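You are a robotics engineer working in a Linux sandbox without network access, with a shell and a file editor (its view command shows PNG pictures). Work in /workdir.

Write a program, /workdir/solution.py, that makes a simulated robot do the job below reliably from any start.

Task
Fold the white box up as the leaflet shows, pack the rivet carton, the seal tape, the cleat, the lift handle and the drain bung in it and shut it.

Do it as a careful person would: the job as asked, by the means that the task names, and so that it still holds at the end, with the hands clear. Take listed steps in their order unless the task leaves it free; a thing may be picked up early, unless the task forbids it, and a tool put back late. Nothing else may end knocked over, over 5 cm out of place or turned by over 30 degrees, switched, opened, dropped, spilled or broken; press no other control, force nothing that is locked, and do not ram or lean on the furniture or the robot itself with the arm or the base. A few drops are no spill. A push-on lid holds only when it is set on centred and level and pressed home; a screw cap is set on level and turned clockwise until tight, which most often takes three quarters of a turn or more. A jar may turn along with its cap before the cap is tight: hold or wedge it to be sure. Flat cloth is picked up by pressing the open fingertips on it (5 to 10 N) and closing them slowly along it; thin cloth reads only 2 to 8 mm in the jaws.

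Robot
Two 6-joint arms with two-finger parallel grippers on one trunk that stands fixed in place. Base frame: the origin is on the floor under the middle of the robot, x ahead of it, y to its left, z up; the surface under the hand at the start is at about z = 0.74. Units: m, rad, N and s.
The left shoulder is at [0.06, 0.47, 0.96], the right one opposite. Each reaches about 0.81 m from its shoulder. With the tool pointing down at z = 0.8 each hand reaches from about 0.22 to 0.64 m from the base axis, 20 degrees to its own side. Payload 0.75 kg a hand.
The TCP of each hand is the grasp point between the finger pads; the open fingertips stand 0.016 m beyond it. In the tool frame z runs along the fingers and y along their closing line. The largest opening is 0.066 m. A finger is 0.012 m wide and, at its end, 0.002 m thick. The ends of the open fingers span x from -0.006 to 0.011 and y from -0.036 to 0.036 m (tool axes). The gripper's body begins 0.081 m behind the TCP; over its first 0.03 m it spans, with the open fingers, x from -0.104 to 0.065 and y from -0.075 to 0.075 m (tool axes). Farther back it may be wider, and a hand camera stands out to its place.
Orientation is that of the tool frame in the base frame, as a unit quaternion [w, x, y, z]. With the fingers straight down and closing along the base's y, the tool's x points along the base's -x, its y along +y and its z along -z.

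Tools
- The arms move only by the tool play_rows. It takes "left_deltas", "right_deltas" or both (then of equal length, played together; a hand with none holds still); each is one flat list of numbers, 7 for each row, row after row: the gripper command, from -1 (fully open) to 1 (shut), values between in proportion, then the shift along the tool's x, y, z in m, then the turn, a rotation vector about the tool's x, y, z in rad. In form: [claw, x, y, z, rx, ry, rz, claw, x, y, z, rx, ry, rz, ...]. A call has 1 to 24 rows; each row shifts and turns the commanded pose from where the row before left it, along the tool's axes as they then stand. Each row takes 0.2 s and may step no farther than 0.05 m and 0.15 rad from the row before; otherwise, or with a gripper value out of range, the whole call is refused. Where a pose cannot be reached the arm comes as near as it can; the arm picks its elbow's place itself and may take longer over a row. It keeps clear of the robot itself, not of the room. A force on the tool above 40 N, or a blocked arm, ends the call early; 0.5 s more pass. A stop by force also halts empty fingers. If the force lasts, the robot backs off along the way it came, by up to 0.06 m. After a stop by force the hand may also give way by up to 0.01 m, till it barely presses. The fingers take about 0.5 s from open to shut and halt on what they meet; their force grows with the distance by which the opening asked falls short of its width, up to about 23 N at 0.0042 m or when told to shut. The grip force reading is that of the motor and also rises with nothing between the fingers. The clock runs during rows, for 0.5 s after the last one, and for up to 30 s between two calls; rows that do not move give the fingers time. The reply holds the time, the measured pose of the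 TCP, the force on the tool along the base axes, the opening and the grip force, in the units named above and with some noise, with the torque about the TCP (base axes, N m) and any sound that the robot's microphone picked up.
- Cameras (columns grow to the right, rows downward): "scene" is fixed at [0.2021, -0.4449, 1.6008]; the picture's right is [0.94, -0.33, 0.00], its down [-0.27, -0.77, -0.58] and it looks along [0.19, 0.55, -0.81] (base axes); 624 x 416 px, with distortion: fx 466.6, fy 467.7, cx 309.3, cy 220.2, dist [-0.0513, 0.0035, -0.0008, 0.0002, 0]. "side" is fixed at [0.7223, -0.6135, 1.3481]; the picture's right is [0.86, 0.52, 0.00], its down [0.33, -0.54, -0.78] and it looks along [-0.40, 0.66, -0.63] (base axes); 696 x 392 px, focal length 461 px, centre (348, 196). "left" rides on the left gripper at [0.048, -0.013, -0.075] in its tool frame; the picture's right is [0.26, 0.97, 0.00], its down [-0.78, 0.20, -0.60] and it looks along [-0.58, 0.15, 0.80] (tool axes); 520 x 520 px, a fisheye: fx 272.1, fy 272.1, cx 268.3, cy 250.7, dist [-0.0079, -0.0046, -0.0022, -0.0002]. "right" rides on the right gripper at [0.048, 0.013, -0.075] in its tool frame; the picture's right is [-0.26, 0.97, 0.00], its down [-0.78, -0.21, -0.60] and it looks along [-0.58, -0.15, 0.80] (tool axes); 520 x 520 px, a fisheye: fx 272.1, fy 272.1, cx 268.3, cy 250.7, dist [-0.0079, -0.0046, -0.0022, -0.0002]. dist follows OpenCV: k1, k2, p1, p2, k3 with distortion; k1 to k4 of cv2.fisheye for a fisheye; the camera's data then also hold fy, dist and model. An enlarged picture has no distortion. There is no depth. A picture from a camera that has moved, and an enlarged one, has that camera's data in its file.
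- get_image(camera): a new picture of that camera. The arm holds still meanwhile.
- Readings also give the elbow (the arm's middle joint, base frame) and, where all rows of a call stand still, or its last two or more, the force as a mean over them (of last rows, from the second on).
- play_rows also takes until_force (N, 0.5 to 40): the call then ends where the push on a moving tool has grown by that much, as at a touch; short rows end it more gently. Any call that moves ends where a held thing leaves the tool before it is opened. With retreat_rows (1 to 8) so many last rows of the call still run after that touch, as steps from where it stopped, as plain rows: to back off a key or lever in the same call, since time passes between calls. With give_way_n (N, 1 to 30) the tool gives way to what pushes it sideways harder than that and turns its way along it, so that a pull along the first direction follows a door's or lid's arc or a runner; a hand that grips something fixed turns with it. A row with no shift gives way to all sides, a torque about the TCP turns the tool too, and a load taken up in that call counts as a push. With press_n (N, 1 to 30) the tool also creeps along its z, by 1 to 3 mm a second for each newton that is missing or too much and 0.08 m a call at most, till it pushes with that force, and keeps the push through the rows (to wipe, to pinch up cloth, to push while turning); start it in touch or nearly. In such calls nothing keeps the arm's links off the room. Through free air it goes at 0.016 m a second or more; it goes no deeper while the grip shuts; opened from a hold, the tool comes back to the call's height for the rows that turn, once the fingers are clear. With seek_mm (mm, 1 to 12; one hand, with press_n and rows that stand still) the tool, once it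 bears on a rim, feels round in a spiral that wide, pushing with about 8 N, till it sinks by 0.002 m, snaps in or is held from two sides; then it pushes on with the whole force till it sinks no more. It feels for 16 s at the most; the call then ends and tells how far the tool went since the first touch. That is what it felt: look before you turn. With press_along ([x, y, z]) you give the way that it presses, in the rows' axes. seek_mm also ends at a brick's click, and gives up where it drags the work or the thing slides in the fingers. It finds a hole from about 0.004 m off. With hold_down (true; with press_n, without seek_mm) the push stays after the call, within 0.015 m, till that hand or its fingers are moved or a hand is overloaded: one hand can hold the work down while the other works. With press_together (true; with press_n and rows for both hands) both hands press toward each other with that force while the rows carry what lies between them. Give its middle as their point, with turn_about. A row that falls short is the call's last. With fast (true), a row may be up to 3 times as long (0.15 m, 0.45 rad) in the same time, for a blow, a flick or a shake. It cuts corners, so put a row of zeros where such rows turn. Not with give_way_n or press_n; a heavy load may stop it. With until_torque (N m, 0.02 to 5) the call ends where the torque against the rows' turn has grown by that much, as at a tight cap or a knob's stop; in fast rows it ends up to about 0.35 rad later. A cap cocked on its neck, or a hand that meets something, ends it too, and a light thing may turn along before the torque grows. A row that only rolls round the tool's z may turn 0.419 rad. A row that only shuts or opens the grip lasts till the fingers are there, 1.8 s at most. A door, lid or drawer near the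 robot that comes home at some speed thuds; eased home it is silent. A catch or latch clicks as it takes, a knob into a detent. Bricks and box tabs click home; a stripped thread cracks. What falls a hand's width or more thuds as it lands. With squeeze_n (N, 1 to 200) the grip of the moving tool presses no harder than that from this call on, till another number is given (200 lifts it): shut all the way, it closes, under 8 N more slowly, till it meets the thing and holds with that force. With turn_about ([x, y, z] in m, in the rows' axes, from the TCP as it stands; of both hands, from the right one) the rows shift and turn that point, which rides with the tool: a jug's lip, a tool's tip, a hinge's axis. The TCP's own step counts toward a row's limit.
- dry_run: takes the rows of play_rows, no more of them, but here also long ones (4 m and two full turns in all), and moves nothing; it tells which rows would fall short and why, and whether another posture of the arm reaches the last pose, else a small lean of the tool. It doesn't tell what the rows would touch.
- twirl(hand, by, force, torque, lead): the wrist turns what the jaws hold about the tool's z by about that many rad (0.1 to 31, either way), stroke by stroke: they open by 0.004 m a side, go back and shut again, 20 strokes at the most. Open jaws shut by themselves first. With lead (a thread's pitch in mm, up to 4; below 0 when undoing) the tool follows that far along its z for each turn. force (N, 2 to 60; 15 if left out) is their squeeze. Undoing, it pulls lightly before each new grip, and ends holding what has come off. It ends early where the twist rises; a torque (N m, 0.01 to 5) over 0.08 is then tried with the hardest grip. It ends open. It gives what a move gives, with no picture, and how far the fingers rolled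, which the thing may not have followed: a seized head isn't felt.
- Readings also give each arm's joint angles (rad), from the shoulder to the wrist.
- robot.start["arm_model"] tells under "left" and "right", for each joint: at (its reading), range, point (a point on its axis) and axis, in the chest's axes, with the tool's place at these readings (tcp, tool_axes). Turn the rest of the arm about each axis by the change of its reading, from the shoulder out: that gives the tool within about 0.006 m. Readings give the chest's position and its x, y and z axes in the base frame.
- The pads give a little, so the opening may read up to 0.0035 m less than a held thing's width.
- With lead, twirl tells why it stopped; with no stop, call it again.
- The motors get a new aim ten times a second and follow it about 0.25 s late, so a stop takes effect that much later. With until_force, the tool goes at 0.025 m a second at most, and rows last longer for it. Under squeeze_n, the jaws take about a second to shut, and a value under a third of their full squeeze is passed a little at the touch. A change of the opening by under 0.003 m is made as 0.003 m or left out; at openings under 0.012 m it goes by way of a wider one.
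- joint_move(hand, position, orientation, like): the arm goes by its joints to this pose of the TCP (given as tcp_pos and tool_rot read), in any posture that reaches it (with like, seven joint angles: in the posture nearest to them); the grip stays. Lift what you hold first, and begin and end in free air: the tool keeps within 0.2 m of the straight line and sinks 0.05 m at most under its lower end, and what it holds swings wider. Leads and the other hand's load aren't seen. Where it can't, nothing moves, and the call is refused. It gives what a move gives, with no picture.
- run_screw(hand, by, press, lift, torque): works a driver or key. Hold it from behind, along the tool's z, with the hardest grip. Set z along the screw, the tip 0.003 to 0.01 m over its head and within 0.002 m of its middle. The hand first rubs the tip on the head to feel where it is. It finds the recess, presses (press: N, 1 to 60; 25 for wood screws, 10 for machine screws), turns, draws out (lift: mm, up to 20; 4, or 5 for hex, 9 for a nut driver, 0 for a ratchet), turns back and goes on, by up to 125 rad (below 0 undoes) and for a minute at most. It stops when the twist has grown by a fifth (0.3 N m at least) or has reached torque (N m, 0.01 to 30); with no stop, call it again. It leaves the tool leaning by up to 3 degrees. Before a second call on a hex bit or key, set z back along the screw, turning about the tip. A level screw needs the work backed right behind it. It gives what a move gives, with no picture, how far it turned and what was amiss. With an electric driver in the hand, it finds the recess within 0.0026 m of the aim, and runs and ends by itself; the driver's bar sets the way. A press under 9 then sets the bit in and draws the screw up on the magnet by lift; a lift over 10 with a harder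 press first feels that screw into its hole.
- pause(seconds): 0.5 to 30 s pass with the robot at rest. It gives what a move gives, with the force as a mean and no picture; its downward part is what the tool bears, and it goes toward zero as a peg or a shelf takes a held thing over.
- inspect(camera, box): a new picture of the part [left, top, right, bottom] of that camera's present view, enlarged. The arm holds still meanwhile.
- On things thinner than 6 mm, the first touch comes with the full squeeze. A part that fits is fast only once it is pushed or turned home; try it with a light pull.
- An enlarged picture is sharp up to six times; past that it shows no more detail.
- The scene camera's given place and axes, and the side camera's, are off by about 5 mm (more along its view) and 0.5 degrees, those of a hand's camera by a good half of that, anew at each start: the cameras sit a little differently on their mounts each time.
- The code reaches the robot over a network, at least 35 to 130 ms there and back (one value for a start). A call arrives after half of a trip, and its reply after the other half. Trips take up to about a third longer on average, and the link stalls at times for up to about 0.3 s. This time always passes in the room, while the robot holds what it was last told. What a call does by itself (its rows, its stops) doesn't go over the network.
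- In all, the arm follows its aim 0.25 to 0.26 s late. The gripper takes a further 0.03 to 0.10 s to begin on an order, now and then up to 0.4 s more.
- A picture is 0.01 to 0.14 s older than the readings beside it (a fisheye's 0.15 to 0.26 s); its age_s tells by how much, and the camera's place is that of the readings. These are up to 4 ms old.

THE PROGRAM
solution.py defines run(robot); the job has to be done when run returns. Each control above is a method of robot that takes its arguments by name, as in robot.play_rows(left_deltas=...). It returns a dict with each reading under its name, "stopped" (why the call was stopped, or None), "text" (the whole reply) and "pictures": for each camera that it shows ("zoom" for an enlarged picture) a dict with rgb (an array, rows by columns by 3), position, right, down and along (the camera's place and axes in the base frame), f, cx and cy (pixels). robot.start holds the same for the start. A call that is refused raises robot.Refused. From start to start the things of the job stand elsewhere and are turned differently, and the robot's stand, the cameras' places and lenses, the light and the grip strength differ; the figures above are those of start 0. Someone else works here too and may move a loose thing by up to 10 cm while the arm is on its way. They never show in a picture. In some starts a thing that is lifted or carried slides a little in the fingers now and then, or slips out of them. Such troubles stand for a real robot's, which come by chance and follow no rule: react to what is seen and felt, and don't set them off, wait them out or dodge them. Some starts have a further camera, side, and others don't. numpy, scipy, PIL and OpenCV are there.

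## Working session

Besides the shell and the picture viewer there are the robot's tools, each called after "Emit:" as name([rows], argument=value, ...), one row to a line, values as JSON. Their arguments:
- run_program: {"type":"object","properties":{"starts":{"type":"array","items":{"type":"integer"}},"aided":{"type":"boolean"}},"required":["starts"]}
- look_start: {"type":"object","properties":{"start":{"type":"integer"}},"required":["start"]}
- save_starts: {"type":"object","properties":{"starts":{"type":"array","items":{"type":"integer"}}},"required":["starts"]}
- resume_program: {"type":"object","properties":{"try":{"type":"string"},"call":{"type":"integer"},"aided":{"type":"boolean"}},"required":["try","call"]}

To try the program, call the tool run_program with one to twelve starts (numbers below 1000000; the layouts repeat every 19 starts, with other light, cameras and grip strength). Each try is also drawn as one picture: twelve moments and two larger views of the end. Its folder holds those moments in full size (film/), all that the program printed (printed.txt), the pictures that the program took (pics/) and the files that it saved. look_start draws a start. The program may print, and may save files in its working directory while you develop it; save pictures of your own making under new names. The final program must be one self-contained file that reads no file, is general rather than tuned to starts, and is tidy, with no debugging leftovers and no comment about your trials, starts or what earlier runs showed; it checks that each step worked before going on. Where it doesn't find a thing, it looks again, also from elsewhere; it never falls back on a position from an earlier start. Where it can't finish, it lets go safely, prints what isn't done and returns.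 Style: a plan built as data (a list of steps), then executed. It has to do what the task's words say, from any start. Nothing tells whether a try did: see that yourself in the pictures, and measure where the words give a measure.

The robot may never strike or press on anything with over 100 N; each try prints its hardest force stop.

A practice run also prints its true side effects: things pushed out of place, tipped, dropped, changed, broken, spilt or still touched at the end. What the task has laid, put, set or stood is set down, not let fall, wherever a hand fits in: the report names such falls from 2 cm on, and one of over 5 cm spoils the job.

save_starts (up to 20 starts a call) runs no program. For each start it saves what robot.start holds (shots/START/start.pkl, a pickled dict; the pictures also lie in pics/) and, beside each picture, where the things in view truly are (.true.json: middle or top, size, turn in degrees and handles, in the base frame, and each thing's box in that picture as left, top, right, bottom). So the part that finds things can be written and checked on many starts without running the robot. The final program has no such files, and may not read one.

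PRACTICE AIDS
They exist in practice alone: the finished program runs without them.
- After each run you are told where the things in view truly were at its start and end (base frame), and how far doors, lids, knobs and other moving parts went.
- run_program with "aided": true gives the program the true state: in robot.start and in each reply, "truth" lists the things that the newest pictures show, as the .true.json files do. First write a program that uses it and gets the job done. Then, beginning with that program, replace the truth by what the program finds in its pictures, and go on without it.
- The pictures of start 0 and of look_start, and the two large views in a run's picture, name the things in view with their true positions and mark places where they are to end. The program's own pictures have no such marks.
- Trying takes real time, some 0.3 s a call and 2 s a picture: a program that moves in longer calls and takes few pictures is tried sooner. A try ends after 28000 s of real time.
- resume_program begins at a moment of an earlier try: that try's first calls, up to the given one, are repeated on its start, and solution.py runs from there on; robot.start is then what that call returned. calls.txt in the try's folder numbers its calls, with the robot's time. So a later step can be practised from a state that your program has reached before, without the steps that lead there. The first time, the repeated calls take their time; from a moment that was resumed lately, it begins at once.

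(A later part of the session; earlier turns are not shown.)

View /workdir/pics/a.png

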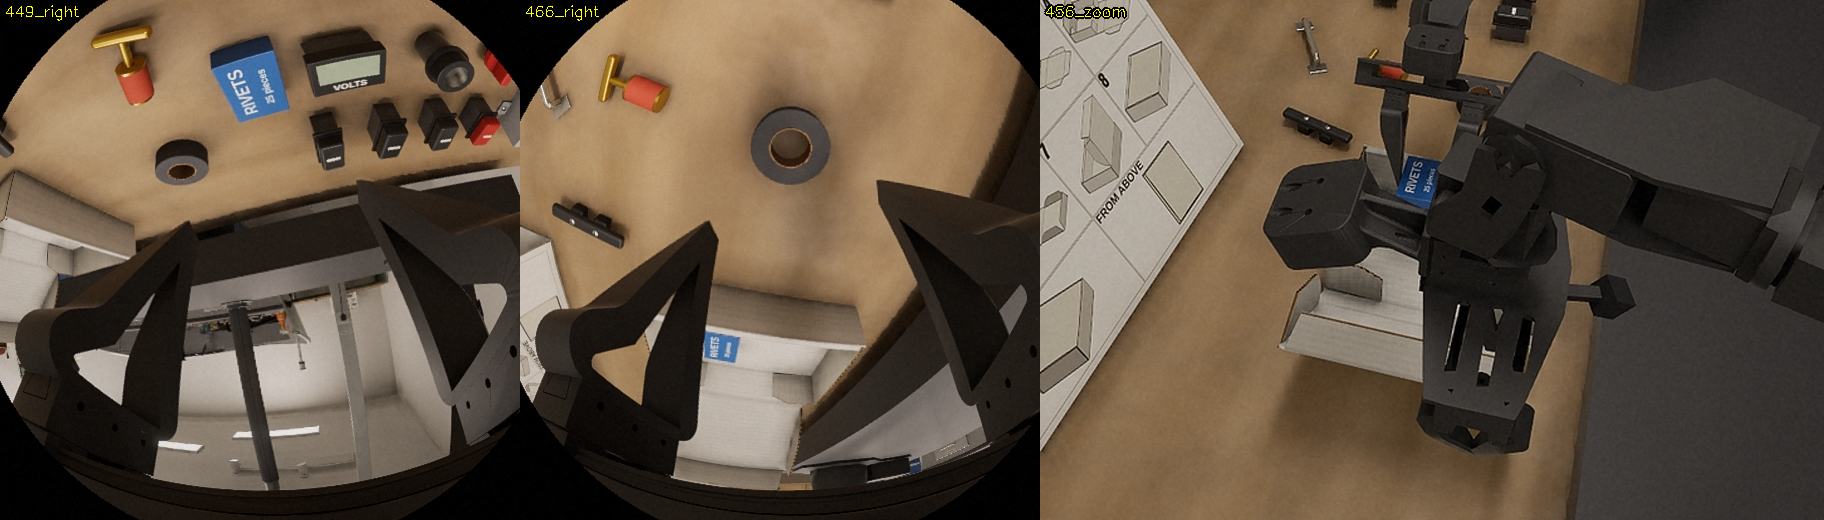

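```bash
cd /workdir && cat dev/mk.py dev/parts.txt dev/ed.py; echo ----; cat dev/off.py; echo ----; cat dev/evsight.py; echo ----; cat dev/evs.py; echo; echo ---; cat dev/devtools.py; sed -n 1529,1700p solution.py
```

```text
import sys,base64,glob
exp=sys.argv[1]; st=''
if len(sys.argv)>2: st=base64.b64encode(open(sorted(glob.glob(f'runs/{sys.argv[2]}*/snap_{sys.argv[3]}.pkl'))[0],'rb').read()).decode()
parts=open('dev/parts.txt').read().split()
src=''.join(open(f'dev/{n}.py').read() for n in parts+['devtools',exp])+f'\nSTATE = "{st}"\n'
compile(src,'s','exec'); open('solution.py','w').write(src)
base vision body things rig moves packing job
def ed(name,*pairs):
    p=f'/workdir/dev/{name}.py'; s=open(p).read()
    for a,b in zip(pairs[::2],pairs[1::2]):
        if a not in s: print('MISSING in',name,':',a[:70])
        s=s.replace(a,b)
    open(p,'w').write(s)
def put(name,text):
    """replace (or append) the functions / methods given in text, by name"""
    import re
    p=f'/workdir/dev/{name}.py'; s=open(p).read()
    text=text.strip('\n'); ind=re.match(r' *',text).group()
    last=None
    for blk in re.split(rf'\n+(?={ind}(?:def|class) )',text):
        head=re.match(rf'{ind}(def|class) \w+',blk).group()
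        m=re.search(rf'^{head}\b.*?(?=\n+ {{0,{len(ind)}}}[^ \n]|\n*\Z)',s,re.S|re.M)
        if m: s=s[:m.start()]+blk+s[m.end():]; last=m.start()+len(blk)
        elif last: blk=('\n\n' if ind else '\n\n\n')+blk; s=s[:last]+blk+s[last:]; last+=len(blk)
        else: s=s.rstrip('\n')+('\n\n' if ind else '\n\n\n')+blk+'\n'
    open(p,'w').write(s)
def cut(name,*fns):
    import re
    p=f'/workdir/dev/{name}.py'; s=open(p).read()
    for fn in fns:
        ind=re.search(rf'^( *)(def|class) {fn}\b',s,re.M).group(1)
        s=re.sub(rf'^{ind}(def|class) {fn}\b.*?(\n+(?= {{0,{len(ind)}}}[^ \n])|\Z)','',s,count=1,flags=re.S|re.M)
    open(p,'w').write(s)
----
exec(''.join(open(f'/workdir/dev/{n}.py').read() for n in open('/workdir/dev/parts.txt').read().split()))
import pickle,itertools,time,types
np.set_printoptions(precision=2,suppress=True,linewidth=200)
rig=Rig(types.SimpleNamespace(start=pickle.load(open('/workdir/shots/0/start.pkl','rb'))))
def why(**paths):
    paths = {h: p if isinstance(p, list) else [p] for h, p in paths.items()}; out={}
    for k in range(max(map(len, paths.values()))):
        for n,v in rig.rooms(**{h: p[min(k, len(p) - 1)] for h, p in paths.items()}).items():
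            if v<out.get(n,(1,))[0]: out[n]=(v,k)
    return ', '.join(f'{n} {v*1000:.0f}@{k}' for n,(v,k) in sorted(out.items(),key=lambda a:a[1])[:3])
def box_room(b):
    B=box_balls(b); return min(rig.ground.room(B),off_deck(B))
def scan(f,xs=(.32,.35,.38,.41),ys=(.18,.22,.26),yaws=(-15,0,15,30),top=4):
    res=[]
    for x,y,a in itertools.product(xs,ys,yaws):
        b=Box(x,y,np.radians(a)); P=f(b); res.append((min(rig.room(**P),box_room(b)),x,y,a,P,b))
    for r,x,y,a,P,b in sorted(res,key=lambda r:-r[0])[:top]: print(f'  {r*1000:.0f}',round(x,3),round(y,3),a,f'box {box_room(b)*1000:.0f};',why(**P))
----
exec(open('/workdir/dev/vt.py').read())
import re,collections
class O2:
    def __init__(s,o): s.o=o
    def share(s,c,g,u=0.0): return np.maximum(s.o.share(c,g+UP*0.008),s.o.share(c,g-UP*0.008)) if c=='wood' else s.o.share(c,g)
P2=[("blue",11,0,60,41),("cool",11,-15,30,41),("cool",11,15,30,41),("cool",20,0,54,37),("cool",1,0,54,37)]
R=collections.defaultdict(list)
for d in sorted(glob.glob('runs/09[456]*')):
    run=d[5:]; j,L=load(run)
    for A in THINGS:
      for n in map(int,re.findall(r'thing (\d+) '+A[0],open(d+'/out.txt').read())[:5]):
        if n<60: continue
        e=L[n]; T=[t for t in e.get('truth') or [] if t['name']==A[0]]
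        if not T or e['name'] not in HANDS: continue
        v=view_of(run,e); v.mount=j.rig.cal.mount[v.name]; o=Overhead([v])
        T=T[0]; rad=unit((T['centre']-e['t'][:3,3])*[1,1,0]); out=[]
        for oo,parts in ((o,A[2]),(O2(o),P2 if A is THINGS[0] else A[2])):
            s,t=Thing(A[0],A[1],parts,*A[3:]).find(oo,np.array(T['centre']),0.05)
            out+=[s,(T['centre']-t[:3,3])@rad*1000,(T['yaw']-np.degrees(np.arctan2(t[1,0],t[0,0]))+90)%180-90]
        R[A[0]].append(out)
np.set_printoptions(precision=2)
for k,v in R.items():
    v=np.array(v); print(k,len(v),'min',v.min(0),'rms',np.sqrt((v**2).mean(0)),'max',v.max(0)[[1,2,4,5]])
----
# all close-up sightings again
exec(open('/workdir/dev/vt.py').read())
import sys
which=sys.argv[1]; ims=[]
for d in sorted(d for a in sys.argv[2:] for d in glob.glob(f'/workdir/runs/{a}*')):
    run=d.split('/')[-1]; j=unplain(pickle.loads(zlib.decompress(open(sorted(glob.glob(d+'/snap_*'))[0],'rb').read()))[1]); log={e['n']:e for e in pickle.load(open(d+'/log.pkl','rb'))}
    L=re.findall(r'thing (\d+) ([a-z ]+) (\d\.\d+)',open(d+'/out.txt').read()); out=[]; cnt={}
    for n,name,old in L:
        if which not in name or sum(l[0]==n for l in L)>1 or cnt.get(name,0)>=2: continue
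        cnt[name]=cnt.get(name,0)+1
        e=log[int(n)]; v=View(dict(rgb=cv2.imread(glob.glob(f"{d}/p{e['n']:03d}_*")[0])[:,:,::-1].copy(),f=e['f'][0],fy=e['f'][1],cx=e['c'][0],cy=e['c'][1],model=e['model'],dist=e['dist'],right=e['t'][:3,0],down=e['t'][:3,1],along=e['t'][:3,2],position=e['t'][:3,3]),e['name'],e['q']); v.mount=j.rig.cal.mount[v.name]
        T={t['name']:t for t in e.get('truth') or []}
        if name not in T: continue
        th=[Thing(*x) for x in THINGS if x[0]==name][0]; o=Overhead([v]); s,t=th.find(o,T[name]['centre'],0.03)
        out.append(f"{n}:{old}>{s:.2f}/{1000*np.linalg.norm(t[:2,3]-T[name]['centre'][:2]):.0f}")
        sh=o.views[0][1]
        for c in range(3): sh[c]=v.rgb[...,c].astype(np.float32)
        g=table_grid(T[name]['centre'],0.05,0.001,TABLE+0.01); cs=sorted({p[0] for p in th.parts})
        ims.append(np.vstack([np.dstack([o.share(c,g) for c in (2,1,0)]),255*np.dstack([o.share(c,g) for c in (cs[0],'wood',cs[-1])])]).astype(np.uint8))
    print(run,*out)
sheet(ims,260,12)

---


# ==== development harness (not part of the final program)
import pickle, base64, zlib, time, traceback
np.set_printoptions(precision=1, suppress=True, linewidth=200)
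import builtins
_out = open('out.txt', 'w')
def print(*a, **k): builtins.print(*a, **k, file=_out, flush=True)
class Spy:
    def __init__(s, robot): s._r, s.start, s.Refused, s.n, s.log, s.rig = robot, robot.start, robot.Refused, 0, [], None
    def __getattr__(s, name):
        def call(**kw):
            r = getattr(s._r, name)(**kw); s.n += 1
            if name == 'play_rows':
                g = s.rig
                s.log.append(dict(kind='move', n=s.n, hands=[h for h in HANDS if h + '_deltas' in kw], r={k: v for k, v in r.items() if k not in ('pictures', 'truth')},
                    aims={h: g.aims[h].copy() for h in HANDS}, slide=dict(g.slide), trim=dict(g.trim), goal={h: dict(vars(g.goal[h])) for h in HANDS}))
                odd = [l for l in r['text'].split('\n') if not l.startswith(('time', 'left_', 'right_', 'chest', 'left joints', 'right joints', 'stops so far'))]
                if odd or r['stopped']: print('  !! call', s.n, odd, r['stopped'])
            s.truth = r.get('truth')
            return r
        return call
_look = Rig.look
def look_logged(self, name, at=None, radius=None):
    v = _look(self, name, at, radius)
    v.n = self.robot.n; cv2.imwrite(f'p{v.n:03d}_{name}.jpg', v.rgb[:, :, ::-1], [1, 97])
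    self.robot.log.append(dict(kind='pic', n=self.robot.n, name=name, q=v.q, t=v.t.copy(), given=v.given, f=v.f, c=v.c, model=v.model, dist=v.dist, truth=self.robot.truth,
        tips={h: self.tip(h) for h in HANDS}, gaps={h: self.gap(h) for h in HANDS}, box=(JOB.box.t.copy(), JOB.box.angles.copy()) if getattr(JOB, 'box', None) else None))
    return v
Rig.look = look_logged
JOB = None
def truth_line(est=False, loose=()):
    out = []
    for t in JOB.rig.robot.truth or []:
        if t['name'] == 'white box':
            c = np.array(t['centre']); b = JOB.box
            out.insert(0, f"off{((c - b.t[:3, 3]) @ rz(b.yaw) * 1000).round().astype(int)[:2]}{t['yaw'] - np.degrees(b.yaw):.0f}" + (f" tilt {t['tilt']}" if t['tilt'] else ''))
        elif 'now' in t and t['name'][10:] in TRUE_NAME:
            n = TRUE_NAME[t['name'][10:]]; wrong = est and abs(JOB.box[n] - t['now']) > 4
            if abs(t['now'] - LAST.get(n, 0)) > (1.2 if n in LID and LAST.get('lid', 0) > 50 else 3) or wrong or n in loose: out.append(f"{short(n)}={t['now']:.0f}" + (f"({JOB.box[n]:.0f})" if wrong else '')); LAST[n] = t['now']
    return ' '.join(out[:1] + sorted(out[1:]))
def snap(tag):
    spy = JOB.rig.robot; JOB.rig.robot = None
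    for l in JOB.rig.lenses.values(): l.rgb = np.zeros_like(l.rgb)
    def plain(o):
        if isinstance(o, dict): return {k: plain(v) for k, v in o.items()}
        if isinstance(o, (list, tuple)): return type(o)(plain(v) for v in o)
        if isinstance(o, View): return None
        if type(o).__name__ in globals() and hasattr(o, '__dict__'): return {'__cls': type(o).__name__, **plain(vars(o))}
        return o
    open(f'snap_{spy.n}.pkl', 'wb').write(zlib.compress(pickle.dumps((spy.n, plain(JOB))))); JOB.rig.robot = spy
    print(f'== snap {spy.n} {tag} t={JOB.rig.reply["time"]}')
def unplain(o):
    if isinstance(o, dict):
        d = {k: unplain(v) for k, v in o.items()}
        if '__cls' in d:
            x = object.__new__(globals()[d.pop('__cls')]); x.__dict__.update(d); return x
        return d
    if isinstance(o, (list, tuple)): return type(o)(unplain(v) for v in o)
    return o
def run(robot):
    global JOB
    spy = Spy(robot)
    if STATE:
        spy.n, d = pickle.loads(zlib.decompress(base64.b64decode(STATE))); JOB = unplain(d); JOB.rig.robot = spy
        for n, t in JOB.things.items():
            if not hasattr(t, 'looks'): JOB.things[n] = Thing(*next(a for a in THINGS if a[0] == n)); JOB.things[n].t = t.t
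    else: JOB = Job(spy)
    spy.rig = JOB.rig
    try: experiment(JOB)
    except Exception: print(*[l for l in traceback.format_exc().split("\n") if "~~" not in l and "^^" not in l][-8:], sep="\n")
    pickle.dump(spy.log, open('log.pkl', 'wb')); snap('end')
def show(tag, *hands):
    rig = JOB.rig
    print(rig.robot.n, tag, *[f"| {h[0]} {JOB.local(h)} e{(rig.tip(h)[:3,3]-rig.goal[h].p)@rz(JOB.box.yaw)*1000} F{np.array(rig.reply.get(h+'_mean force',rig.reply[h+'_ft_force']))@rz(JOB.box.yaw)} g{rig.gap(h)*1000:.1f}" for h in hands or HANDS])
def peek(u=0, v=0, r=0.2, cams=('scene',), w=20):
    for c in cams: JOB.rig.look(c, JOB.box.t[:3, 3] + rz(JOB.box.yaw) @ [u, v, w] / 1000, r) if r else JOB.rig.look(c)
    print('    pic', JOB.rig.robot.n, truth_line())
def true_angle(name):
    for t in JOB.rig.robot.truth or []:
        if t['name'] == 'white box ' + name: return t['now']
    return -1
TRUE_NAME = {'front wall': 'front', 'wall top': 'top', 'inner wall': 'inner', 'back wall': 'back', 'lid': 'lid', 'lid flap': 'flap'}
for a_, b_ in (('left', 'near'), ('right', 'far')):
    TRUE_NAME.update({a_ + ' side': b_, a_ + ' front ear': b_ + ' front ear', a_ + ' back ear': b_ + ' back ear', a_ + ' lid wing': b_ + ' wing'})
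def short(n): return ''.join(w[0] for w in n.split()) if ' ' in n else n
LAST = {}
_move = Rig.move
def move_checked(self, speed=0.1, rest=0, trims=None, squeeze=200, **paths):
    P = {h: paths.get(h, self.goal[h]) for h in HANDS}; P = {h: p if isinstance(p, list) else [p] for h, p in P.items()}; worst = (0,)
    for k in range(max(map(len, P.values()))):
        for n, v in self.rooms(**{h: p[min(k, len(p) - 1)] for h, p in P.items()}).items():
            if n.split()[0] in paths or n.startswith('the'): worst = min(worst, (round(v * 1000), n, k))
    if worst[0] < 0: print('  ?? call', self.robot.n + 1, worst, where())
    return _move(self, speed, rest, trims, squeeze, **paths)
Rig.move = move_checked

def where(): return '>'.join(f.name for f in traceback.extract_stack() if hasattr(Job, f.name))

def why(**paths):
    paths = {h: p if isinstance(p, list) else [p] for h, p in paths.items()}
    return '%d %s@%d' % min((round(v * 1000), n, k) for k in range(max(map(len, paths.values()))) for n, v in JOB.rig.rooms(**{h: p[min(k, len(p) - 1)] for h, p in paths.items()}).items())

def compare(box, views, matched, sought, loose):
    T = [t for e in JOB.rig.robot.log[-len(views):] for t in e.get('truth') or []]
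    JOB.rig.robot.truth = list({t['name']: t for t in T}.values()); old, JOB.box = JOB.box, box
    JOB.rig.robot.log[-1]['watch'] = (len(views), loose)
    print('    seen', JOB.rig.robot.n, f'{matched.sum()}/{sought.sum()}', *[f'{short(n)}~{JOB.box[n]:.0f}' for n in loose or ()], truth_line(True, loose or ())); JOB.box = old


def note_thing(thing, score, t):
    T = [x for e in JOB.rig.robot.log for x in e.get('truth') or [] if x['name'] == thing.name][-1:]
    print('    thing', JOB.rig.robot.n, thing.name, f'{score:.2f}', *[f"off{((x['centre'][:2] - t[:2, 3]) * 1000).round().astype(int)}{(x['yaw'] - np.degrees(np.arctan2(t[1, 0], t[0, 0])) + 90) % 180 - 90:.0f} tilt {x['tilt']}" for x in T])


def note_place(stay, best, paths):
    print('    place', round(stay * 1000), '>', round(best[0] * 1000), (best[1] * [1000, 1000, 57.3]).round(), [why(**p) for p in paths(JOB.box.put(*best[1]))])
class Job:
    def __init__(self, robot):
        self.rig, self.box, self.taken_at, self.attempt = Rig(robot), None, {}, 0
        self.things = {entry[0]: Thing(*entry) for entry in THINGS}

    # ------------------------------------------------------------ looking
    def tour(self, hand, stations, origin=(0, 0)):
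        views = []
        for place, tilt, heading, side in stations:
            goal = Goal(np.add([*origin, TABLE], place), aim(lean(tilt, heading), x=level(side)), OPEN)
            self.rig.move(speed=0.2, rest=2, **{hand: self.rig.way(hand, self.rig.goal[hand], goal)})
            views.append(self.rig.look(hand))
            self.rig.learn_trim(hand)
        return views

    def survey(self):
        """Find the blank, calibrate arms and cameras on it, and find what else is on the table."""
        rig = self.rig
        rig.move(speed=0.2, **PARK)
        fixed, own = [rig.look(name) for name in rig.lenses if name not in HANDS], []
        rough = find_blank(fixed + [View(rig.robot.start["pictures"]["left"], "left")], [0.4, 0.1], 0.3,
                           np.radians(np.arange(-180, 180, 5)))[1]
        for h, farthest in zip(HANDS, (0.25, 0.16)):
            origin = np.clip(rough.t[:2, 3], (0.34, 0.05), (0.40, farthest))
            views = self.tour(h, ROUND_BLANK[h], origin) + self.tour(h, OVER_TABLE[h])
            rig.cal.mount[h] = find_mount(views, rig.cal.mount[h])
            rig.move(speed=0.2, **{h: PARK[h]})
            own += views
        box, used = rig.cal.add(fixed + own, rough)
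        require(min(map(used.count, HANDS)) >= 3, "the blank was not seen well")
        for view in own:
            rig.place(view)
        self.box, overhead = box, Overhead(own)
        self.note_things(overhead)
        rig.ground.survey(overhead, box, self.loose_things())

    def loose_things(self, but=None):
        return [t for t in self.things.values() if t.t is not None and t is not but]

    def note_things(self, overhead):
        for thing in self.things.values():
            score, t = thing.find(overhead, (0.48, -0.12), 0.3)
            thing.t = t if score > SEEN else None

    def pictures(self, hands, margin):
        balls = box_balls(self.box)[:, :3]
        middle = (balls.min(0) + balls.max(0)) / 2
        radius = np.linalg.norm(balls - middle, axis=1).max() + margin
        return [self.rig.look(name) if name in HANDS else self.rig.look(name, middle, radius)
                for name in self.rig.lenses if name in hands or name not in HANDS]

    def watch(self, *hands, shift=0.012, loose=None):
        """Fit the box to new pictures from the fixed cameras and these hands; gives the pictures."""
        box, views = self.box.copy(), self.pictures(hands, shift)
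        matched, sought = locate(box, views, shift, loose or {})
        require(matched.sum() > max(60, 0.3 * sought.sum()), "the box is not seen where it should be")
        self.box = box
        return views

    def find_box(self, creases):
        """Look for the box with both hands, from one side after another. A wing that was not yet turned cannot be square."""
        loose = {name: (-30 if "ear" in name else -4, min(self.box[name] + 55, 100) if "wing" in name else 100)
                 for name in creases}
        for heading in (0, 50, -50):
            x, y = np.clip(self.box.t[:2, 3], (0.3, 0.05), (0.42, 0.3))
            self.tour("left", [((x, y + 0.1, 0.25), 15, -60, 150 + heading)])
            self.tour("right", [((x, y - 0.22, 0.2), 30, 70, 250 + heading)])
            with contextlib.suppress(Trouble):
                return self.watch(*HANDS, shift=0.13, loose=loose)
        raise Trouble("the box was not found")

    # ------------------------------------------------------------ small moves
    def local(self, hand):
        """The fingertips in the box's axes (mm)."""
        return (self.rig.tip(hand)[:3, 3] - [*self.box.t[:2, 3], TABLE]) @ rz(self.box.yaw) * 1000

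    def go(self, hand, goal, above=0.0):
        """Travel to a place in free air; the other hand gives way if it is idle."""
        rig, other = self.rig, self.rig.goal[OTHER[hand]]
        if other.gap > 0.02 and not other.push.any() and rig.rooms(**rig.goal | {hand: goal})["the other arm"] < 0.02:
            rig.travel(OTHER[hand], PARK[OTHER[hand]], box_balls(self.box))
        rig.travel(hand, goal.but(UP * above, push=(0, 0, 0)), box_balls(self.box))

    def go_alone(self, hand, goal):
        self.park(OTHER[hand])
        self.go(hand, goal)

    def park(self, *hands):
        for h in hands or HANDS:
            if np.linalg.norm(self.rig.goal[h].p - PARK[h].p) > 0.01:
                self.go(h, PARK[h])

    def press(self, **goals):
        for h, goal in goals.items():
            self.go(h, goal, 0.012)
            self.rig.settle(h, 0.002, tries=2)
        self.rig.move(speed=0.04, **goals)

    def hold(self, goal):
        if np.linalg.norm(goal.p - self.rig.goal["right"].p) > 0.012:
            self.press(right=goal)

    def lift(self, *hands, by=0.05):
        self.rig.move(rest=1, **{h: [self.rig.here(h), self.rig.here(h).but(UP * by)] for h in hands})

    def take(self, hand, goal, gap, thick=BOARD):
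        """Come in with open jaws and shut them on board of that thickness."""
        self.rig.move(speed=0.07, **{hand: goal.but(gap=gap)})
        require(np.linalg.norm(self.rig.miss(hand)) < 0.009, "the fingers met something")
        self.rig.settle(hand, 0.002, tries=2)
        self.rig.move(rest=2, **{hand: goal})
        require(0.3 * thick < self.rig.gap(hand) < thick + 0.003, "the fingers missed the board")

    def let_go(self, hand, gap, back=0.04):
        rig = self.rig
        here = rig.here(hand).but(gap=gap)
        rig.move(rest=1, **{hand: [here] * 3 + [rig.past_deck(hand, backed(here, k * back)) for k in (0.5, 1)]})

    def hold_tray(self):
        if np.linalg.norm(wall_grip(self.box).p - self.rig.goal["right"].p) > 0.02:
            self.go("right", backed(wall_grip(self.box), 0.055, 0.04))
            self.watch("right")
            self.take("right", wall_grip(self.box), 0.04, 3 * BOARD)
            self.rig.move(right=self.rig.goal["right"].but(push=-4 * UP))

    def leave_tray(self):
        if np.linalg.norm(wall_grip(self.box).p - self.rig.goal["right"].p) < 0.02:
            self.let_go("right", 0.03, 0.06)

    # ------------------------------------------------------------ making room
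    def best_place(self, paths, things, rising, needed, wanted=0.006):
        """The place for the box, near where it lies, that leaves most room."""
        rig, now = self.rig, np.array([*self.box.t[:2, 3], self.box.yaw])
        states = [self.box] + [self.box.copy({rising: angle}) for angle in (20, 40) if rising]
        shape = np.unique(np.vstack([box_balls(box.put(0, 0, 0), 0.015) for box in states]), axis=0)

        def merit(p, least):
            cost, balls = 0.012 * np.linalg.norm((p - now) * [1, 1, 0.15]), shape.copy()
            balls[:, :2] = shape[:, :2] @ rz(p[2])[:2, :2].T + p[:2]
            clear = min(rig.ground.room(balls), off_deck(balls))
            room = wanted if p is now else min(wanted, clear - 0.003, 5 * clear)
            if rising:
                room = min(room, off_deck(balls) - 0.009)
            for thing in things:
                room = min(room, 0.2 * (cdist(balls[:, :2], thing.t[None, :2, 3]).min() - 0.06))
            for path in paths(self.box.put(*p)) if room - cost > least else ():
                room = min(room, rig.room(**path)) if room - cost > least else room
            return room - cost

        stay = merit(now, -1)
        best = max(stay + 0.002, needed), now
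        if stay < 0.001:
            grid = list(itertools.product(np.arange(0.30, 0.47, 0.03), np.arange(0.06, 0.31, 0.04), (-0.4, -0.2, 0, 0.2)))
            steps = np.array(list(itertools.product((-1, 0, 1), repeat=3))) * [0.01, 0.014, 0.07]
            for k in range(3):
                for p in best[1] + steps / k if k else np.array(grid):
                    best = max(best, (merit(p, best[0]), p), key=first)
        return self.box.put(*best[1])

    def make_room(self, paths, things=(), rising=None, needed=-1):
        """Bring the box to where there is room for the hands' paths, for taking these things and for a rising panel."""
        for attempt in range(7):
            step = difference(self.best_place(paths, things, rising, needed).t, self.box.t)
            length = np.linalg.norm(step * [1, 1, 1, 0, 0, 0.15])
            if length < 0.008:
                return
            way = [self.box.put(*(self.box.t[:2, 3] + k * step[:2]), self.box.yaw + k * step[5]) for k in np.linspace(0, 1, 6)]
            sides = [s for s in SIDES if self.box[SIDES[s]] > 75]
            self.leave_tray()
            self.drag(way, sides) if sides else self.slide(way, length, 5 + 1.5 * attempt)

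    def slide(self, way, length, force):
```

```bash
cd /workdir && sed -n 405,425p runs/131_start364/calls.txt | cut -c1-260; cat runs/131_start364/pics/449_right.json; ls -d runs/*start* | awk -F'start' '{ if ($2 % 19 == 3) print $0 }' | tr '\n' ' '
```

```text
405 744.3 s play_rows
406 745.6 s play_rows
407 749.0 s play_rows
408 750.6 s play_rows
409 754.6 s play_rows
410 754.8 s inspect
411 754.9 s get_image
412 755.1 s inspect
413 756.6 s play_rows
414 757.5 s play_rows
415 758.3 s play_rows
416 760.8 s play_rows
417 761.6 s play_rows
418 764.1 s play_rows
419 768.6 s play_rows
420 768.8 s get_image
421 770.6 s play_rows
422 771.9 s play_rows
423 775.3 s play_rows
424 777.0 s play_rows
425 782.4 s play_rows
{"position": [0.5231, -0.2515, 0.8997], "right": [-0.2001, -0.97, 0.1383], "down": [-0.1693, 0.1733, 0.9702], "along": [-0.965, 0.1708, -0.1989], "f": 272.1, "cx": 268.3, "cy": 250.7, "fy": 272.1, "dist": [-0.0079, -0.0046, -0.0022, -0.0002], "model": "fisheye", "age_s": 0.227}runs/051_start3 runs/052_start3 runs/060_start3 runs/068_start3 runs/074_start3 runs/094_start231 runs/099_start269 runs/101_start307 runs/109_start326 runs/129_start345 runs/131_start364 
```

```bash
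cd /workdir && cat dev/x5.py; echo ---; cat dev/all.py; echo ---; cat dev/vt.py; echo ---; cat dev/packing.py | head -80; ls runs/094_start231 runs/099_start269 | grep -v jpg | tr '\n' ' '; sed -n 2100,2215p solution.py
```

```text
def experiment(j):
    j.step = getattr(j, 'step', 0)
    while j.step < min(len(PLAN), UNTIL):
        what, step, args, creases = PLAN[j.step]
        for attempt in range(TRIES):
            j.attempt = attempt
            try:
                if attempt:
                    j.stand_back()
                    if j.box: j.find_box(creases)
                step(j, *args); break
            except Trouble as e:
                print('  TROUBLE', j.rig.robot.n, what, '-', str(e)[:100], [f.name for f in traceback.extract_tb(e.__traceback__) if hasattr(Job, f.name)])
                if j.box: peek(0, 0, 0.25)
        else: return
        j.step += 1; snap(what)
UNTIL, TRIES = 2, 2
---
def experiment(j):
    j.step = getattr(j, 'step', 0)
    while j.step < min(len(PLAN), UNTIL):
        what, step, args, creases = PLAN[j.step]
        for attempt in range(TRIES):
            j.attempt = attempt
            try:
                if attempt:
                    j.stand_back()
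                    if j.box: j.find_box(creases)
                step(j, *args); break
            except Trouble as e:
                print('  TROUBLE', j.rig.robot.n, what, '-', str(e)[:100], [f.name for f in traceback.extract_tb(e.__traceback__) if hasattr(Job, f.name)])
                if j.box: peek(0, 0, 0.25)
        else: return
        j.step += 1; snap(what)
UNTIL, TRIES = 99, 5
---
exec(open('/workdir/dev/load.py').read())
TRUE_NAME = {'front wall': 'front', 'wall top': 'top', 'inner wall': 'inner', 'back wall': 'back', 'lid': 'lid', 'lid flap': 'flap'}
for a_, b_ in (('left', 'near'), ('right', 'far')):
    TRUE_NAME.update({a_ + ' side': b_, a_ + ' front ear': b_ + ' front ear', a_ + ' back ear': b_ + ' back ear', a_ + ' lid wing': b_ + ' wing'})
def short(n): return ''.join(w[0] for w in n.split()) if ' ' in n else n
def view_of(run,e):
    d=sorted(glob.glob(f'/workdir/runs/{run}*'))[0]; t=e['t']
    v=View(dict(rgb=cv2.imread(glob.glob(f"{d}/p{e['n']:03d}_*")[0])[:,:,::-1].copy(),f=e['f'][0],fy=e['f'][1],cx=e['c'][0],cy=e['c'][1],model=e['model'],dist=e['dist'],right=t[:3,0],down=t[:3,1],along=t[:3,2],position=t[:3,3]),e['name'],e['q'])
    return v
def true_box(es,box):
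    b=box.copy(); seen=set()
    for e in es:
        for t in e.get('truth') or []:
            if t['name']=='white box': b.t=Box(*t['centre'][:2],np.radians(t['yaw'])).t
            elif 'now' in t and t['name'][10:] in TRUE_NAME: b[TRUE_NAME[t['name'][10:]]]=t['now']; seen.add(TRUE_NAME[t['name'][10:]])
    return b,seen
def draw(v,box):
    im=v.rgb[:,:,::-1].copy(); p,u,n,free=v.rims(box)
    for q in u[free]: cv2.circle(im,tuple(np.round(q).astype(int)),1,(0,0,255),-1)
    return im
def sheet(ims,h=420,cols=4,f='/workdir/pics/a.png'):
    ims=[cv2.resize(i,(int(i.shape[1]*h/i.shape[0]),h),interpolation=cv2.INTER_AREA) for i in ims]
    rows=[np.hstack(ims[k:k+cols]) for k in range(0,len(ims),cols)]; W=max(r.shape[1] for r in rows)
    cv2.imwrite(f,np.vstack([np.pad(r,((0,0),(0,W-r.shape[1]),(0,0))) for r in rows]))
def watch_at(run,n):
    j,log=load(run); k,loose=log[n]['watch']; es=[log[i] for i in range(n-k+1,n+1)]
    b=Box(0,0,0); b.t,b.angles=es[0]['box'][0].copy(),es[0]['box'][1].copy()
    return b,[view_of(run,e) for e in es],loose,es
def crop(v,im,p,r):
    u=v.project(p); k=int(v.f[0]*r/np.linalg.norm(p-v.t[:3,3])); return cv2.getRectSubPix(im,(2*k,2*k),tuple(map(float,u)))
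_watch_at=watch_at
def watch_at(run,n):
    b,V,loose,es=_watch_at(run,n)
    if abs(b['top']-83)<1e-3: a=b.angles.copy(); b.lock(); b.angles=a
    return b,V,loose,es
def drawm(v,box):
    im=v.rgb[:,:,::-1].copy(); p,u,n,free=v.rims(box)
    for q,m in zip(u[free],v.matched[free]): cv2.circle(im,tuple(np.round(q).astype(int)),1+(len(im)>600),(0,200,0) if m else (0,0,255),-1)
    return im
---


# ---------------------------------------------------------------- planning how a thing gets into the box
class Packer:
    """Finds a hand, a grip and a place to set a thing down: in the box, or first at a handier spot on the table."""

    def __init__(self, rig, box, thing):
        self.rig, self.box, self.thing, self.balls = rig, box, thing, box_balls(box, 0.015)
        self.ways = [(hand, grip) for grip in thing.grips() for hand in HANDS[::-1]]
        puts = {(hand, grip): max(((self.room(hand, grip, t), t) for t in slots(box, thing, grip[0])), key=first)
                for hand, grip in self.ways if grip[2] == 0 and thing.width(grip[0]) == thing.grip[2]}
        most = max(map(first, puts.values()))
        require(most > -0.004, f"no hand can set the {thing.name} into the box")
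        self.into_box = {way: slot for way, (room, slot) in puts.items() if room > min(most - 0.001, 0)}

    def room(self, hand, grip, t):
        """The spare room of a hand at the thing, if that lay at t, and on its way up from there."""
        rig, goal = self.rig, grasp(self.thing, t, *grip)
        room = min(joint_room(rig.joints_for(hand, g)) for g in (goal, goal.but(UP * CARRY)))
        if room < -0.004:
            return room - 1
        q = rig.joints_for(hand, goal)
        if in_tray(self.box, t):
            gap = goal.gap - 0.01
            return min(rig.room(**{hand: goal}), tray_room(self.box, rig.cal.tool(hand, q), gap, body(hand, q, gap)))
        return min(room, rig.room(**{hand: goal}), apart(body(hand, q, goal.gap), self.balls) - 0.012)

    def takes(self, ways, t):
        """These ways to take the thing at t with their room, the best first."""
        return sorted(((min(self.room(*way, t), 0.003), way) for way in ways), key=first, reverse=True)

    def spots(self):
        """Free places on the table, the nearest first."""
        spots = table_grid((0.45, -0.05), 0.2, 0.025, TABLE).reshape(-1, 3)
        for p in sorted(spots, key=lambda p: np.linalg.norm(p - self.thing.t[:3, 3])):
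            ball = np.array([[*p, self.thing.size[0] / 2 + 0.012]])
            if p[0] > 0.29 and min(self.rig.ground.room(ball), apart(ball, self.balls)) > 0 and not in_tray(self.box, pose(p, DOWN)):
                yield from (pose(p, rz(yaw)) for yaw in np.radians(np.arange(0, 360, 30)))

    def plan(self):
        direct = self.takes(self.into_box, self.thing.t)[:1]
        takes = self.takes(self.ways, self.thing.t)
        if not direct or direct[0][0] < min(takes[0][0] - 0.004, 0):
            takes = [way for room, way in takes[:6] if room > max(takes[0][0] - 0.002, -0.02)]
            for t in self.spots() if takes else ():
                way = next(((hand, grip) for hand, grip in takes if self.room(hand, grip[:2], t) > 0), None)
                if way and any(self.room(*onward, t) > 0.005 for onward in self.into_box):
                    return *way, t
        if direct and direct[0][0] > -0.02:
            return *direct[0][1], self.into_box[direct[0][1]]
        return self.fetch()

    def fetch(self):
        """A grip on the near end of a far thing, and a place to draw it to."""
        thing, options = self.thing, []
        for (hand, (turn, tilt, _)), skew, share in itertools.product(self.ways, (-28, -14, 0, 14, 28), (0.05, 0.3, 0.5)):
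            if abs(tilt) >= 32 and (not skew or thing.width(turn) < 0.04):
                grip = turn, tilt, skew, share * min(thing.width(turn + 90), 0.04 if thing.round else 0.06)
                room = self.rig.rooms(**{hand: grasp(thing, thing.t, *grip)})
                room = min(room[hand + " joints"] + 0.008, room[hand + " table"] + 0.003, room[hand + " deck"],
                           0.2 * room[hand + " things"] + 0.007, 0.006)
                options.append((room - 0.002 * share - 0.00003 * abs(skew), hand, grip))
        room, hand, grip = max(options)
        require(room > -0.002, f"no hand can get at the {thing.name}")
        ends = [thing.t[:3, 3] - 0.06 * level(bearing(hand, thing.t[:3, 3]) + aside) for aside in (0, -20, 20, -40, 40)]
        end = max(ends, key=lambda p: min(self.rig.ground.room(np.array([[*p, thing.size[0] / 2]])), 0))
        return hand, grip, pose(end, thing.t[:3, :3])
runs/094_start231: calls.txt film.png log.pkl out.txt printed.txt snap_140.pkl snap_156.pkl snap_169.pkl snap_190.pkl snap_205.pkl snap_228.pkl snap_268.pkl snap_276.pkl snap_299.pkl snap_313.pkl snap_326.pkl snap_361.pkl snap_375.pkl snap_389.pkl snap_40.pkl snap_408.pkl snap_427.pkl snap_445.pkl snap_465.pkl snap_484.pkl snap_501.pkl snap_533.pkl snap_534.pkl snap_93.pkl solution.py  runs/099_start269: calls.txt film film.png log.pkl out.txt pics printed.txt snap_143.pkl snap_158.pkl snap_171.pkl snap_195.pkl snap_210.pkl snap_242.pkl snap_283.pkl snap_291.pkl snap_315.pkl snap_329.pkl snap_343.pkl snap_356.pkl snap_370.pkl snap_384.pkl snap_394.pkl snap_40.pkl snap_414.pkl snap_429.pkl snap_449.pkl snap_467.pkl snap_485.pkl snap_515.pkl snap_516.pkl snap_96.pkl solution.py         require(self.box["back"] + self.box["lid"] >= 170, "the lid does not stay shut")
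        require(not any(splayed(self.box, views, side + " wing") for side in SIDES.values()), "a wing sticks out")

    def shut_lid(self):
        """Raise the back wall, fold the lid down with the wings inside, tuck the flap in and press the lid home."""
        rig = self.rig

        def lid_angle():
            _, v, z = self.local("left")
            return np.degrees(np.arctan2(76.5 - v, z - 50.6)) + 1.5

        def paths(box):
            return [{"left": lid_raise(box)[::3], "right": from_front(box, -100, 40)},
                    {"left": [lid_push(box, a, 90) for a in (60, 84)],
                     "right": [flap_push(box, 60, 66, 10), from_front(box, -62, 62)]}]

        rig.ground.mark(self.loose_things())
        if self.box["lid"] < 20:  # a lid that is bent already leaves no room for taking the tray by a side
            self.make_room(paths)
        self.go("right", from_front(self.box, -100, 40).but(gap=0.05), 0.08)
        self.go("left", lid_raise(self.box)[0])
        self.watch(*HANDS, loose={"back": (15, 70)})
        box = self.box
        rig.move(right=[from_front(box, *place) for place in ((-100, 100), (-100, 40), (-80, 40))])
        self.box = box.copy({"back": 50, "lid": 38})
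        rig.move(speed=0.08, left=lid_raise(box))
        rig.move(speed=0.04, left=[lid_push(box, *step) for step in np.linspace((max(box["lid"], 30), 60), (60, 90), 4)])
        require(lid_angle() > 53, "the wings did not go in")
        rig.move(right=[from_front(box, -105, z) for z in (50, 115)])
        lid = lid_angle()
        rig.move(right=flap_push(box, lid, box["flap"], 10))
        rig.settle("right", 0.002, tries=2)
        rig.move(speed=0.04, right=[flap_push(box, lid, a) for a in (box["flap"], 82, 98)])
        rig.move(speed=0.03, left=lid_push(box, 70, 90, 1), right=from_front(box, -63, 69))
        for place in ((-61, 60), (-55, 64), (-50, 65), (-45, 66)):  # a flap that lands on the wall is pushed off inwards
            rig.move(speed=0.02, left=lid_push(box, 78, 90, 1), right=from_front(box, *place))
            if lid_angle() > 76:
                break
        require(lid_angle() > 76, "the flap does not clear the wall")
        rig.move(speed=0.03, left=lid_push(box, 84, 90, 5), right=from_front(box, -74, 62))
        require(lid_angle() > 80, "the flap did not go in")
        rig.move(right=[from_front(box, -110, 75), from_front(box, -150, 120).but(gap=0.06)])
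        rig.move(speed=0.04, rest=10, left=lid_push(box, 90, 90, 16))
        self.box = box.copy({"back": 88, "lid": 92, "flap": 88})
        self.lift("left", by=0.14)
        rig.wait(3)

    # ------------------------------------------------------------ when a step has failed
    def stand_back(self):
        """Set down what is held, let go and take the hands away."""
        rig = self.rig
        for h in HANDS:
            with contextlib.suppress(Trouble):
                if h in self.taken_at:
                    back = self.taken_at.pop(h).but(gap=0)
                    above = rig.goal[h].but(UP * max(back.p[2] + CARRY - rig.goal[h].p[2], 0))
                    rig.move(squeeze=7, **{h: [above] + rig.detour(h, above, back.but(UP * CARRY)) + [back]})
            with contextlib.suppress(Trouble):
                if np.linalg.norm(rig.goal[h].p - PARK[h].p) > 0.01:
                    self.let_go(h, min(rig.gap(h) + 0.016, OPEN), 0.06)
        if self.box:
            self.box = pitched(self.box, 0)
            self.park()


FRONT, LID = list(ROLLED), ["back", "lid", "flap"]
# Each step: what it is, how it is done and with what, and the creases that it may have moved if it fails.
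PLAN = [
    ("find the blank and the things", Job.survey, (), []),
    *[(f"fold the {SIDES[s]} side up", Job.fold_side, (s,), [SIDES[s], ear_name(s, -1), ear_name(s, 1)]) for s in (1, -1)],
    *[(f"fold the {ear_name(*ear)} in", Job.fold_ear, ear, [ear_name(*ear)]) for ear in ((-1, 1), (1, 1), (1, -1), (-1, -1))],
    ("raise the front wall", Job.raise_front, (), ["front"]),
    ("roll the inner wall over", Job.roll_front, (), FRONT),
    ("press the tabs home", Job.lock_front, (), FRONT),
    ("lift the lid off the table", Job.stand_lid, (), ["back"]),
    *[(f"{verb} the {SIDES[s]} wing", step, (s,), ["back", SIDES[s] + " wing"])
      for s in (1, -1) for verb, step in (("fold", Job.fold_wing), ("crease", Job.crease_wing))],
    ("fold the flap", Job.fold_flap, (), LID),
    ("bring the tray near the things", Job.ready_tray, (), []),
    *[(f"pack the {entry[0]}", Job.pack, entry[:1], []) for entry in THINGS],
    ("shut the lid", Job.shut_box, (), LID),
    ("take the hands away", Job.park, (), []),
]
ATTEMPTS = 5


def carry_out(job, step, args, creases):
    """Do a step; after trouble stand back, see how the box lies and try again. Gives the last trouble, if it never worked."""
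    trouble = None
    for attempt in range(ATTEMPTS):
        job.attempt = attempt
        try:
            if attempt:
                job.stand_back()
                if job.box:
                    job.find_box(creases)
            step(job, *args)
            return None
        except (Trouble, job.rig.robot.Refused, ValueError) as error:
            trouble = error
    return trouble


def run(robot):
    job = Job(robot)
    for k, (what, *how) in enumerate(PLAN):
        trouble = carry_out(job, *how)
        if trouble:
            with contextlib.suppress(Trouble, robot.Refused):
                job.stand_back()
            print(f"Could not {what}: {trouble}.")
            print("Not done:", "; ".join(entry[0] for entry in PLAN[k:]))
            return
        print("Done:", what + (f" (attempt {job.attempt + 1})" if job.attempt else ""))
```

```bash
cd /workdir && cat dev/load.py; grep -h "snap" runs/099_start269/out.txt | sed -n 15,22p; grep -n "plan\|??" runs/099_start269/out.txt | tail -20; for d in runs/09[4-9]* runs/1[012]*; do if [ -f $d/out.txt ] && grep -q "snap.*pack the drain" $d/out.txt && grep -q "snap.*bring the tray" $d/out.txt; then s=${d##*start}; echo -n "${d#runs/}($((s%19))) "; fi; done
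```

```text
exec(open('/workdir/dev/off.py').read())
import zlib,glob
def unplain(o):
    if isinstance(o, dict):
        d = {k: unplain(v) for k, v in o.items()}
        if '__cls' in d:
            x = object.__new__(globals()[d.pop('__cls')]); x.__dict__.update(d); return x
        return d
    if isinstance(o, (list, tuple)): return type(o)(unplain(v) for v in o)
    return o
def load(run,n=None):
    d=sorted(glob.glob(f'/workdir/runs/{run}*'))[0]
    n=n or max(int(f.split('_')[-1][:-4]) for f in glob.glob(d+'/snap_*'))
    return unplain(pickle.loads(zlib.decompress(open(f'{d}/snap_{n}.pkl','rb').read()))[1]),{e['n']:e for e in pickle.load(open(d+'/log.pkl','rb'))}
== snap 370 crease the near wing t=662.0
== snap 384 fold the flap t=684.2
== snap 394 bring the tray near the things t=707.4
== snap 414 pack the rivet carton t=740.2
== snap 429 pack the seal tape t=766.9
== snap 449 pack the cleat t=803.9
== snap 467 pack the lift handle t=835.5
== snap 485 pack the drain bung t=862.6
1:  ?? call 26 (-1, 'right joints', 20) survey>tour
75:  ?? call 350 (-2, 'left deck', 1) fold_wing
90:   plan right (180, -32, 0) True
92:  ?? call 401 (-1, 'right things', 0) pack>shift
93:  ?? call 402 (-1, 'right things', 0) pack>shift
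99:   plan right (0, 0, 0) True
106:   plan right (0, 24, 0) True
113:   plan right (0, -24, 0) True
120:   plan right (0, -16, 0) True
094_start229(1) 094_start230(2) 094_start231(3) 094_start234(6) 094_start236(8) 094_start238(10) 094_start241(13) 094_start243(15) 094_start244(16) 098_start247(0) 098_start251(4) 098_start252(5) 098_start254(7) 098_start256(9) 098_start258(11) 098_start259(12) 098_start261(14) 098_start264(17) 098_start265(18) 099_start266(0) 099_start269(3) 099_start270(4) 099_start272(6) 099_start275(9) 099_start277(11) 099_start278(12) 099_start280(14) 099_start281(15) 099_start284(18) 100_start275(9) 100_start286(1) 100_start287(2) 100_start290(5) 100_start292(7) 100_start293(8) 100_start295(10) 100_start298(13) 100_start301(16) 100_start302(17) 102_start305(1) 102_start312(8) 104_start305(1) 104_start312(8) 108_start316(12) 108_start319(15) 108_start321(17) 108_start322(18) 108_start324(1) 
```

```bash
cd /workdir && cat > /tmp/g1.py <<'EOF'
exec(open('/workdir/dev/vt.py').read())
import re
def at_step(run,tag):
    d=sorted(glob.glob(f'/workdir/runs/{run}*'))[0]
    n=int(re.search(r'snap (\d+) '+tag,open(d+'/out.txt').read()).group(1)); j,L=load(run,n)
    for k,t in j.things.items():
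        j.things[k]=Thing(*next(a for a in THINGS if a[0]==k)); j.things[k].t=t.t
    return j,L
if __name__=='__main__':
  ims=[]
  for run in ('099_start269','094_start231'):
    j,L=at_step(run,'bring the tray'); rig=j.rig; th=j.things['rivet carton']
    T={}
    for e in L.values():
        for t in e.get('truth') or []:
            if e['n']<60 and 'white' not in t['name']: T[(t['name'],round(t['centre'][1],2))]=t
    if run[:3]=='099':
        for t in T.values(): print({k:v for k,v in t.items() if k in('name','centre','size','yaw')})
    rig.ground.mark(j.loose_things(but=th)); P=Packer(rig,j.box,th)
    print('direct',[(round(r*1000,1),w) for r,w in P.takes(P.into_box,th.t)[:6]])
    print('all',[(round(r*1000,1),w) for r,w in P.takes(P.ways,th.t)[:14]])
    g=rig.ground; G=table_grid(th.t[:3,3],0.12,0.0005,TABLE)
    cells=(G[...,:2]-g.CENTRE+g.HALF)/g.CELL
    im=np.dstack([(sample(g.free,cells,1.0)<0)*120]*3).astype(np.uint8)
    for t in T.values():
        c=np.array([(a*t['size'][0]/2,b*t['size'][1]/2,0) for a,b in((-1,-1),(1,-1),(1,1),(-1,1))])@rz(np.radians(t['yaw'])).T+t['centre']
        cv2.polylines(im,[((c[:,:2]-G[0,0,:2])/0.0005).astype(np.int32)],True,(0,255,0))
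    ims.append(im)
  sheet(ims,480,2)
EOF
python3 /tmp/g1.py
```

```text
{'name': 'rivet carton', 'centre': [0.4, -0.235, 0.75], 'size': [0.056, 0.038, 0.02], 'yaw': 0.0}
{'name': 'seal tape', 'centre': [0.334, -0.148, 0.749], 'size': [0.05, 0.05, 0.019], 'yaw': 163.0}
{'name': 'cleat', 'centre': [0.498, -0.054, 0.749], 'size': [0.086, 0.018, 0.019], 'yaw': -15.0}
{'name': 'lift handle', 'centre': [0.548, -0.193, 0.75], 'size': [0.094, 0.022, 0.022], 'yaw': 118.0}
{'name': 'drain bung', 'centre': [0.45, -0.172, 0.75], 'size': [0.054, 0.038, 0.02], 'yaw': -18.0}
{'name': 'lamp rocker', 'centre': [0.32, -0.392, 0.759], 'size': [0.025, 0.046, 0.039], 'yaw': -88.0}
{'name': 'horn rocker', 'centre': [0.32, -0.448, 0.759], 'size': [0.025, 0.046, 0.039], 'yaw': -92.0}
{'name': 'lamp rocker', 'centre': [0.32, -0.336, 0.759], 'size': [0.025, 0.046, 0.039], 'yaw': -94.0}
{'name': 'lamp rocker', 'centre': [0.32, -0.28, 0.759], 'size': [0.025, 0.046, 0.039], 'yaw': -87.0}
{'name': 'power outlet barrel', 'centre': [0.405, -0.37, 0.76], 'size': [0.037, 0.037, 0.04], 'yaw': -90.0}
{'name': 'main switch grip', 'centre': [0.405, -0.438, 0.756], 'size': [0.032, 0.032, 0.032], 'yaw': -96.0}
{'name': 'voltmeter', 'centre': [0.405, -0.295, 0.754], 'size': [0.05, 0.031, 0.029], 'yaw': -86.0}
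{'name': 'leaflet', 'centre': [0.686, 0.186, 0.873], 'size': [0.42, 0.193, 0.265], 'yaw': -96.0}
{'name': 'cube relay', 'centre': [0.48, -0.305, 0.758], 'size': [0.028, 0.028, 0.036], 'yaw': -85.0}
{'name': 'cube relay', 'centre': [0.48, -0.371, 0.758], 'size': [0.028, 0.028, 0.036], 'yaw': -93.0}Traceback (most recent call last):
  File "/tmp/g1.py", line 19, in <module>
    rig.ground.mark(j.loose_things(but=th)); P=Packer(rig,j.box,th)
                                               ~~~~~~^^^^^^^^^^^^^^
  File "<string>", line 1455, in __init__
  File "<string>", line 1455, in <genexpr>
  File "<string>", line 1464, in room
  File "<string>", line 1464, in <genexpr>
  File "<string>", line 1008, in joints_for
  File "<string>", line 597, in joints
AttributeError: 'Calibration' object has no attribute 'fingers'
```

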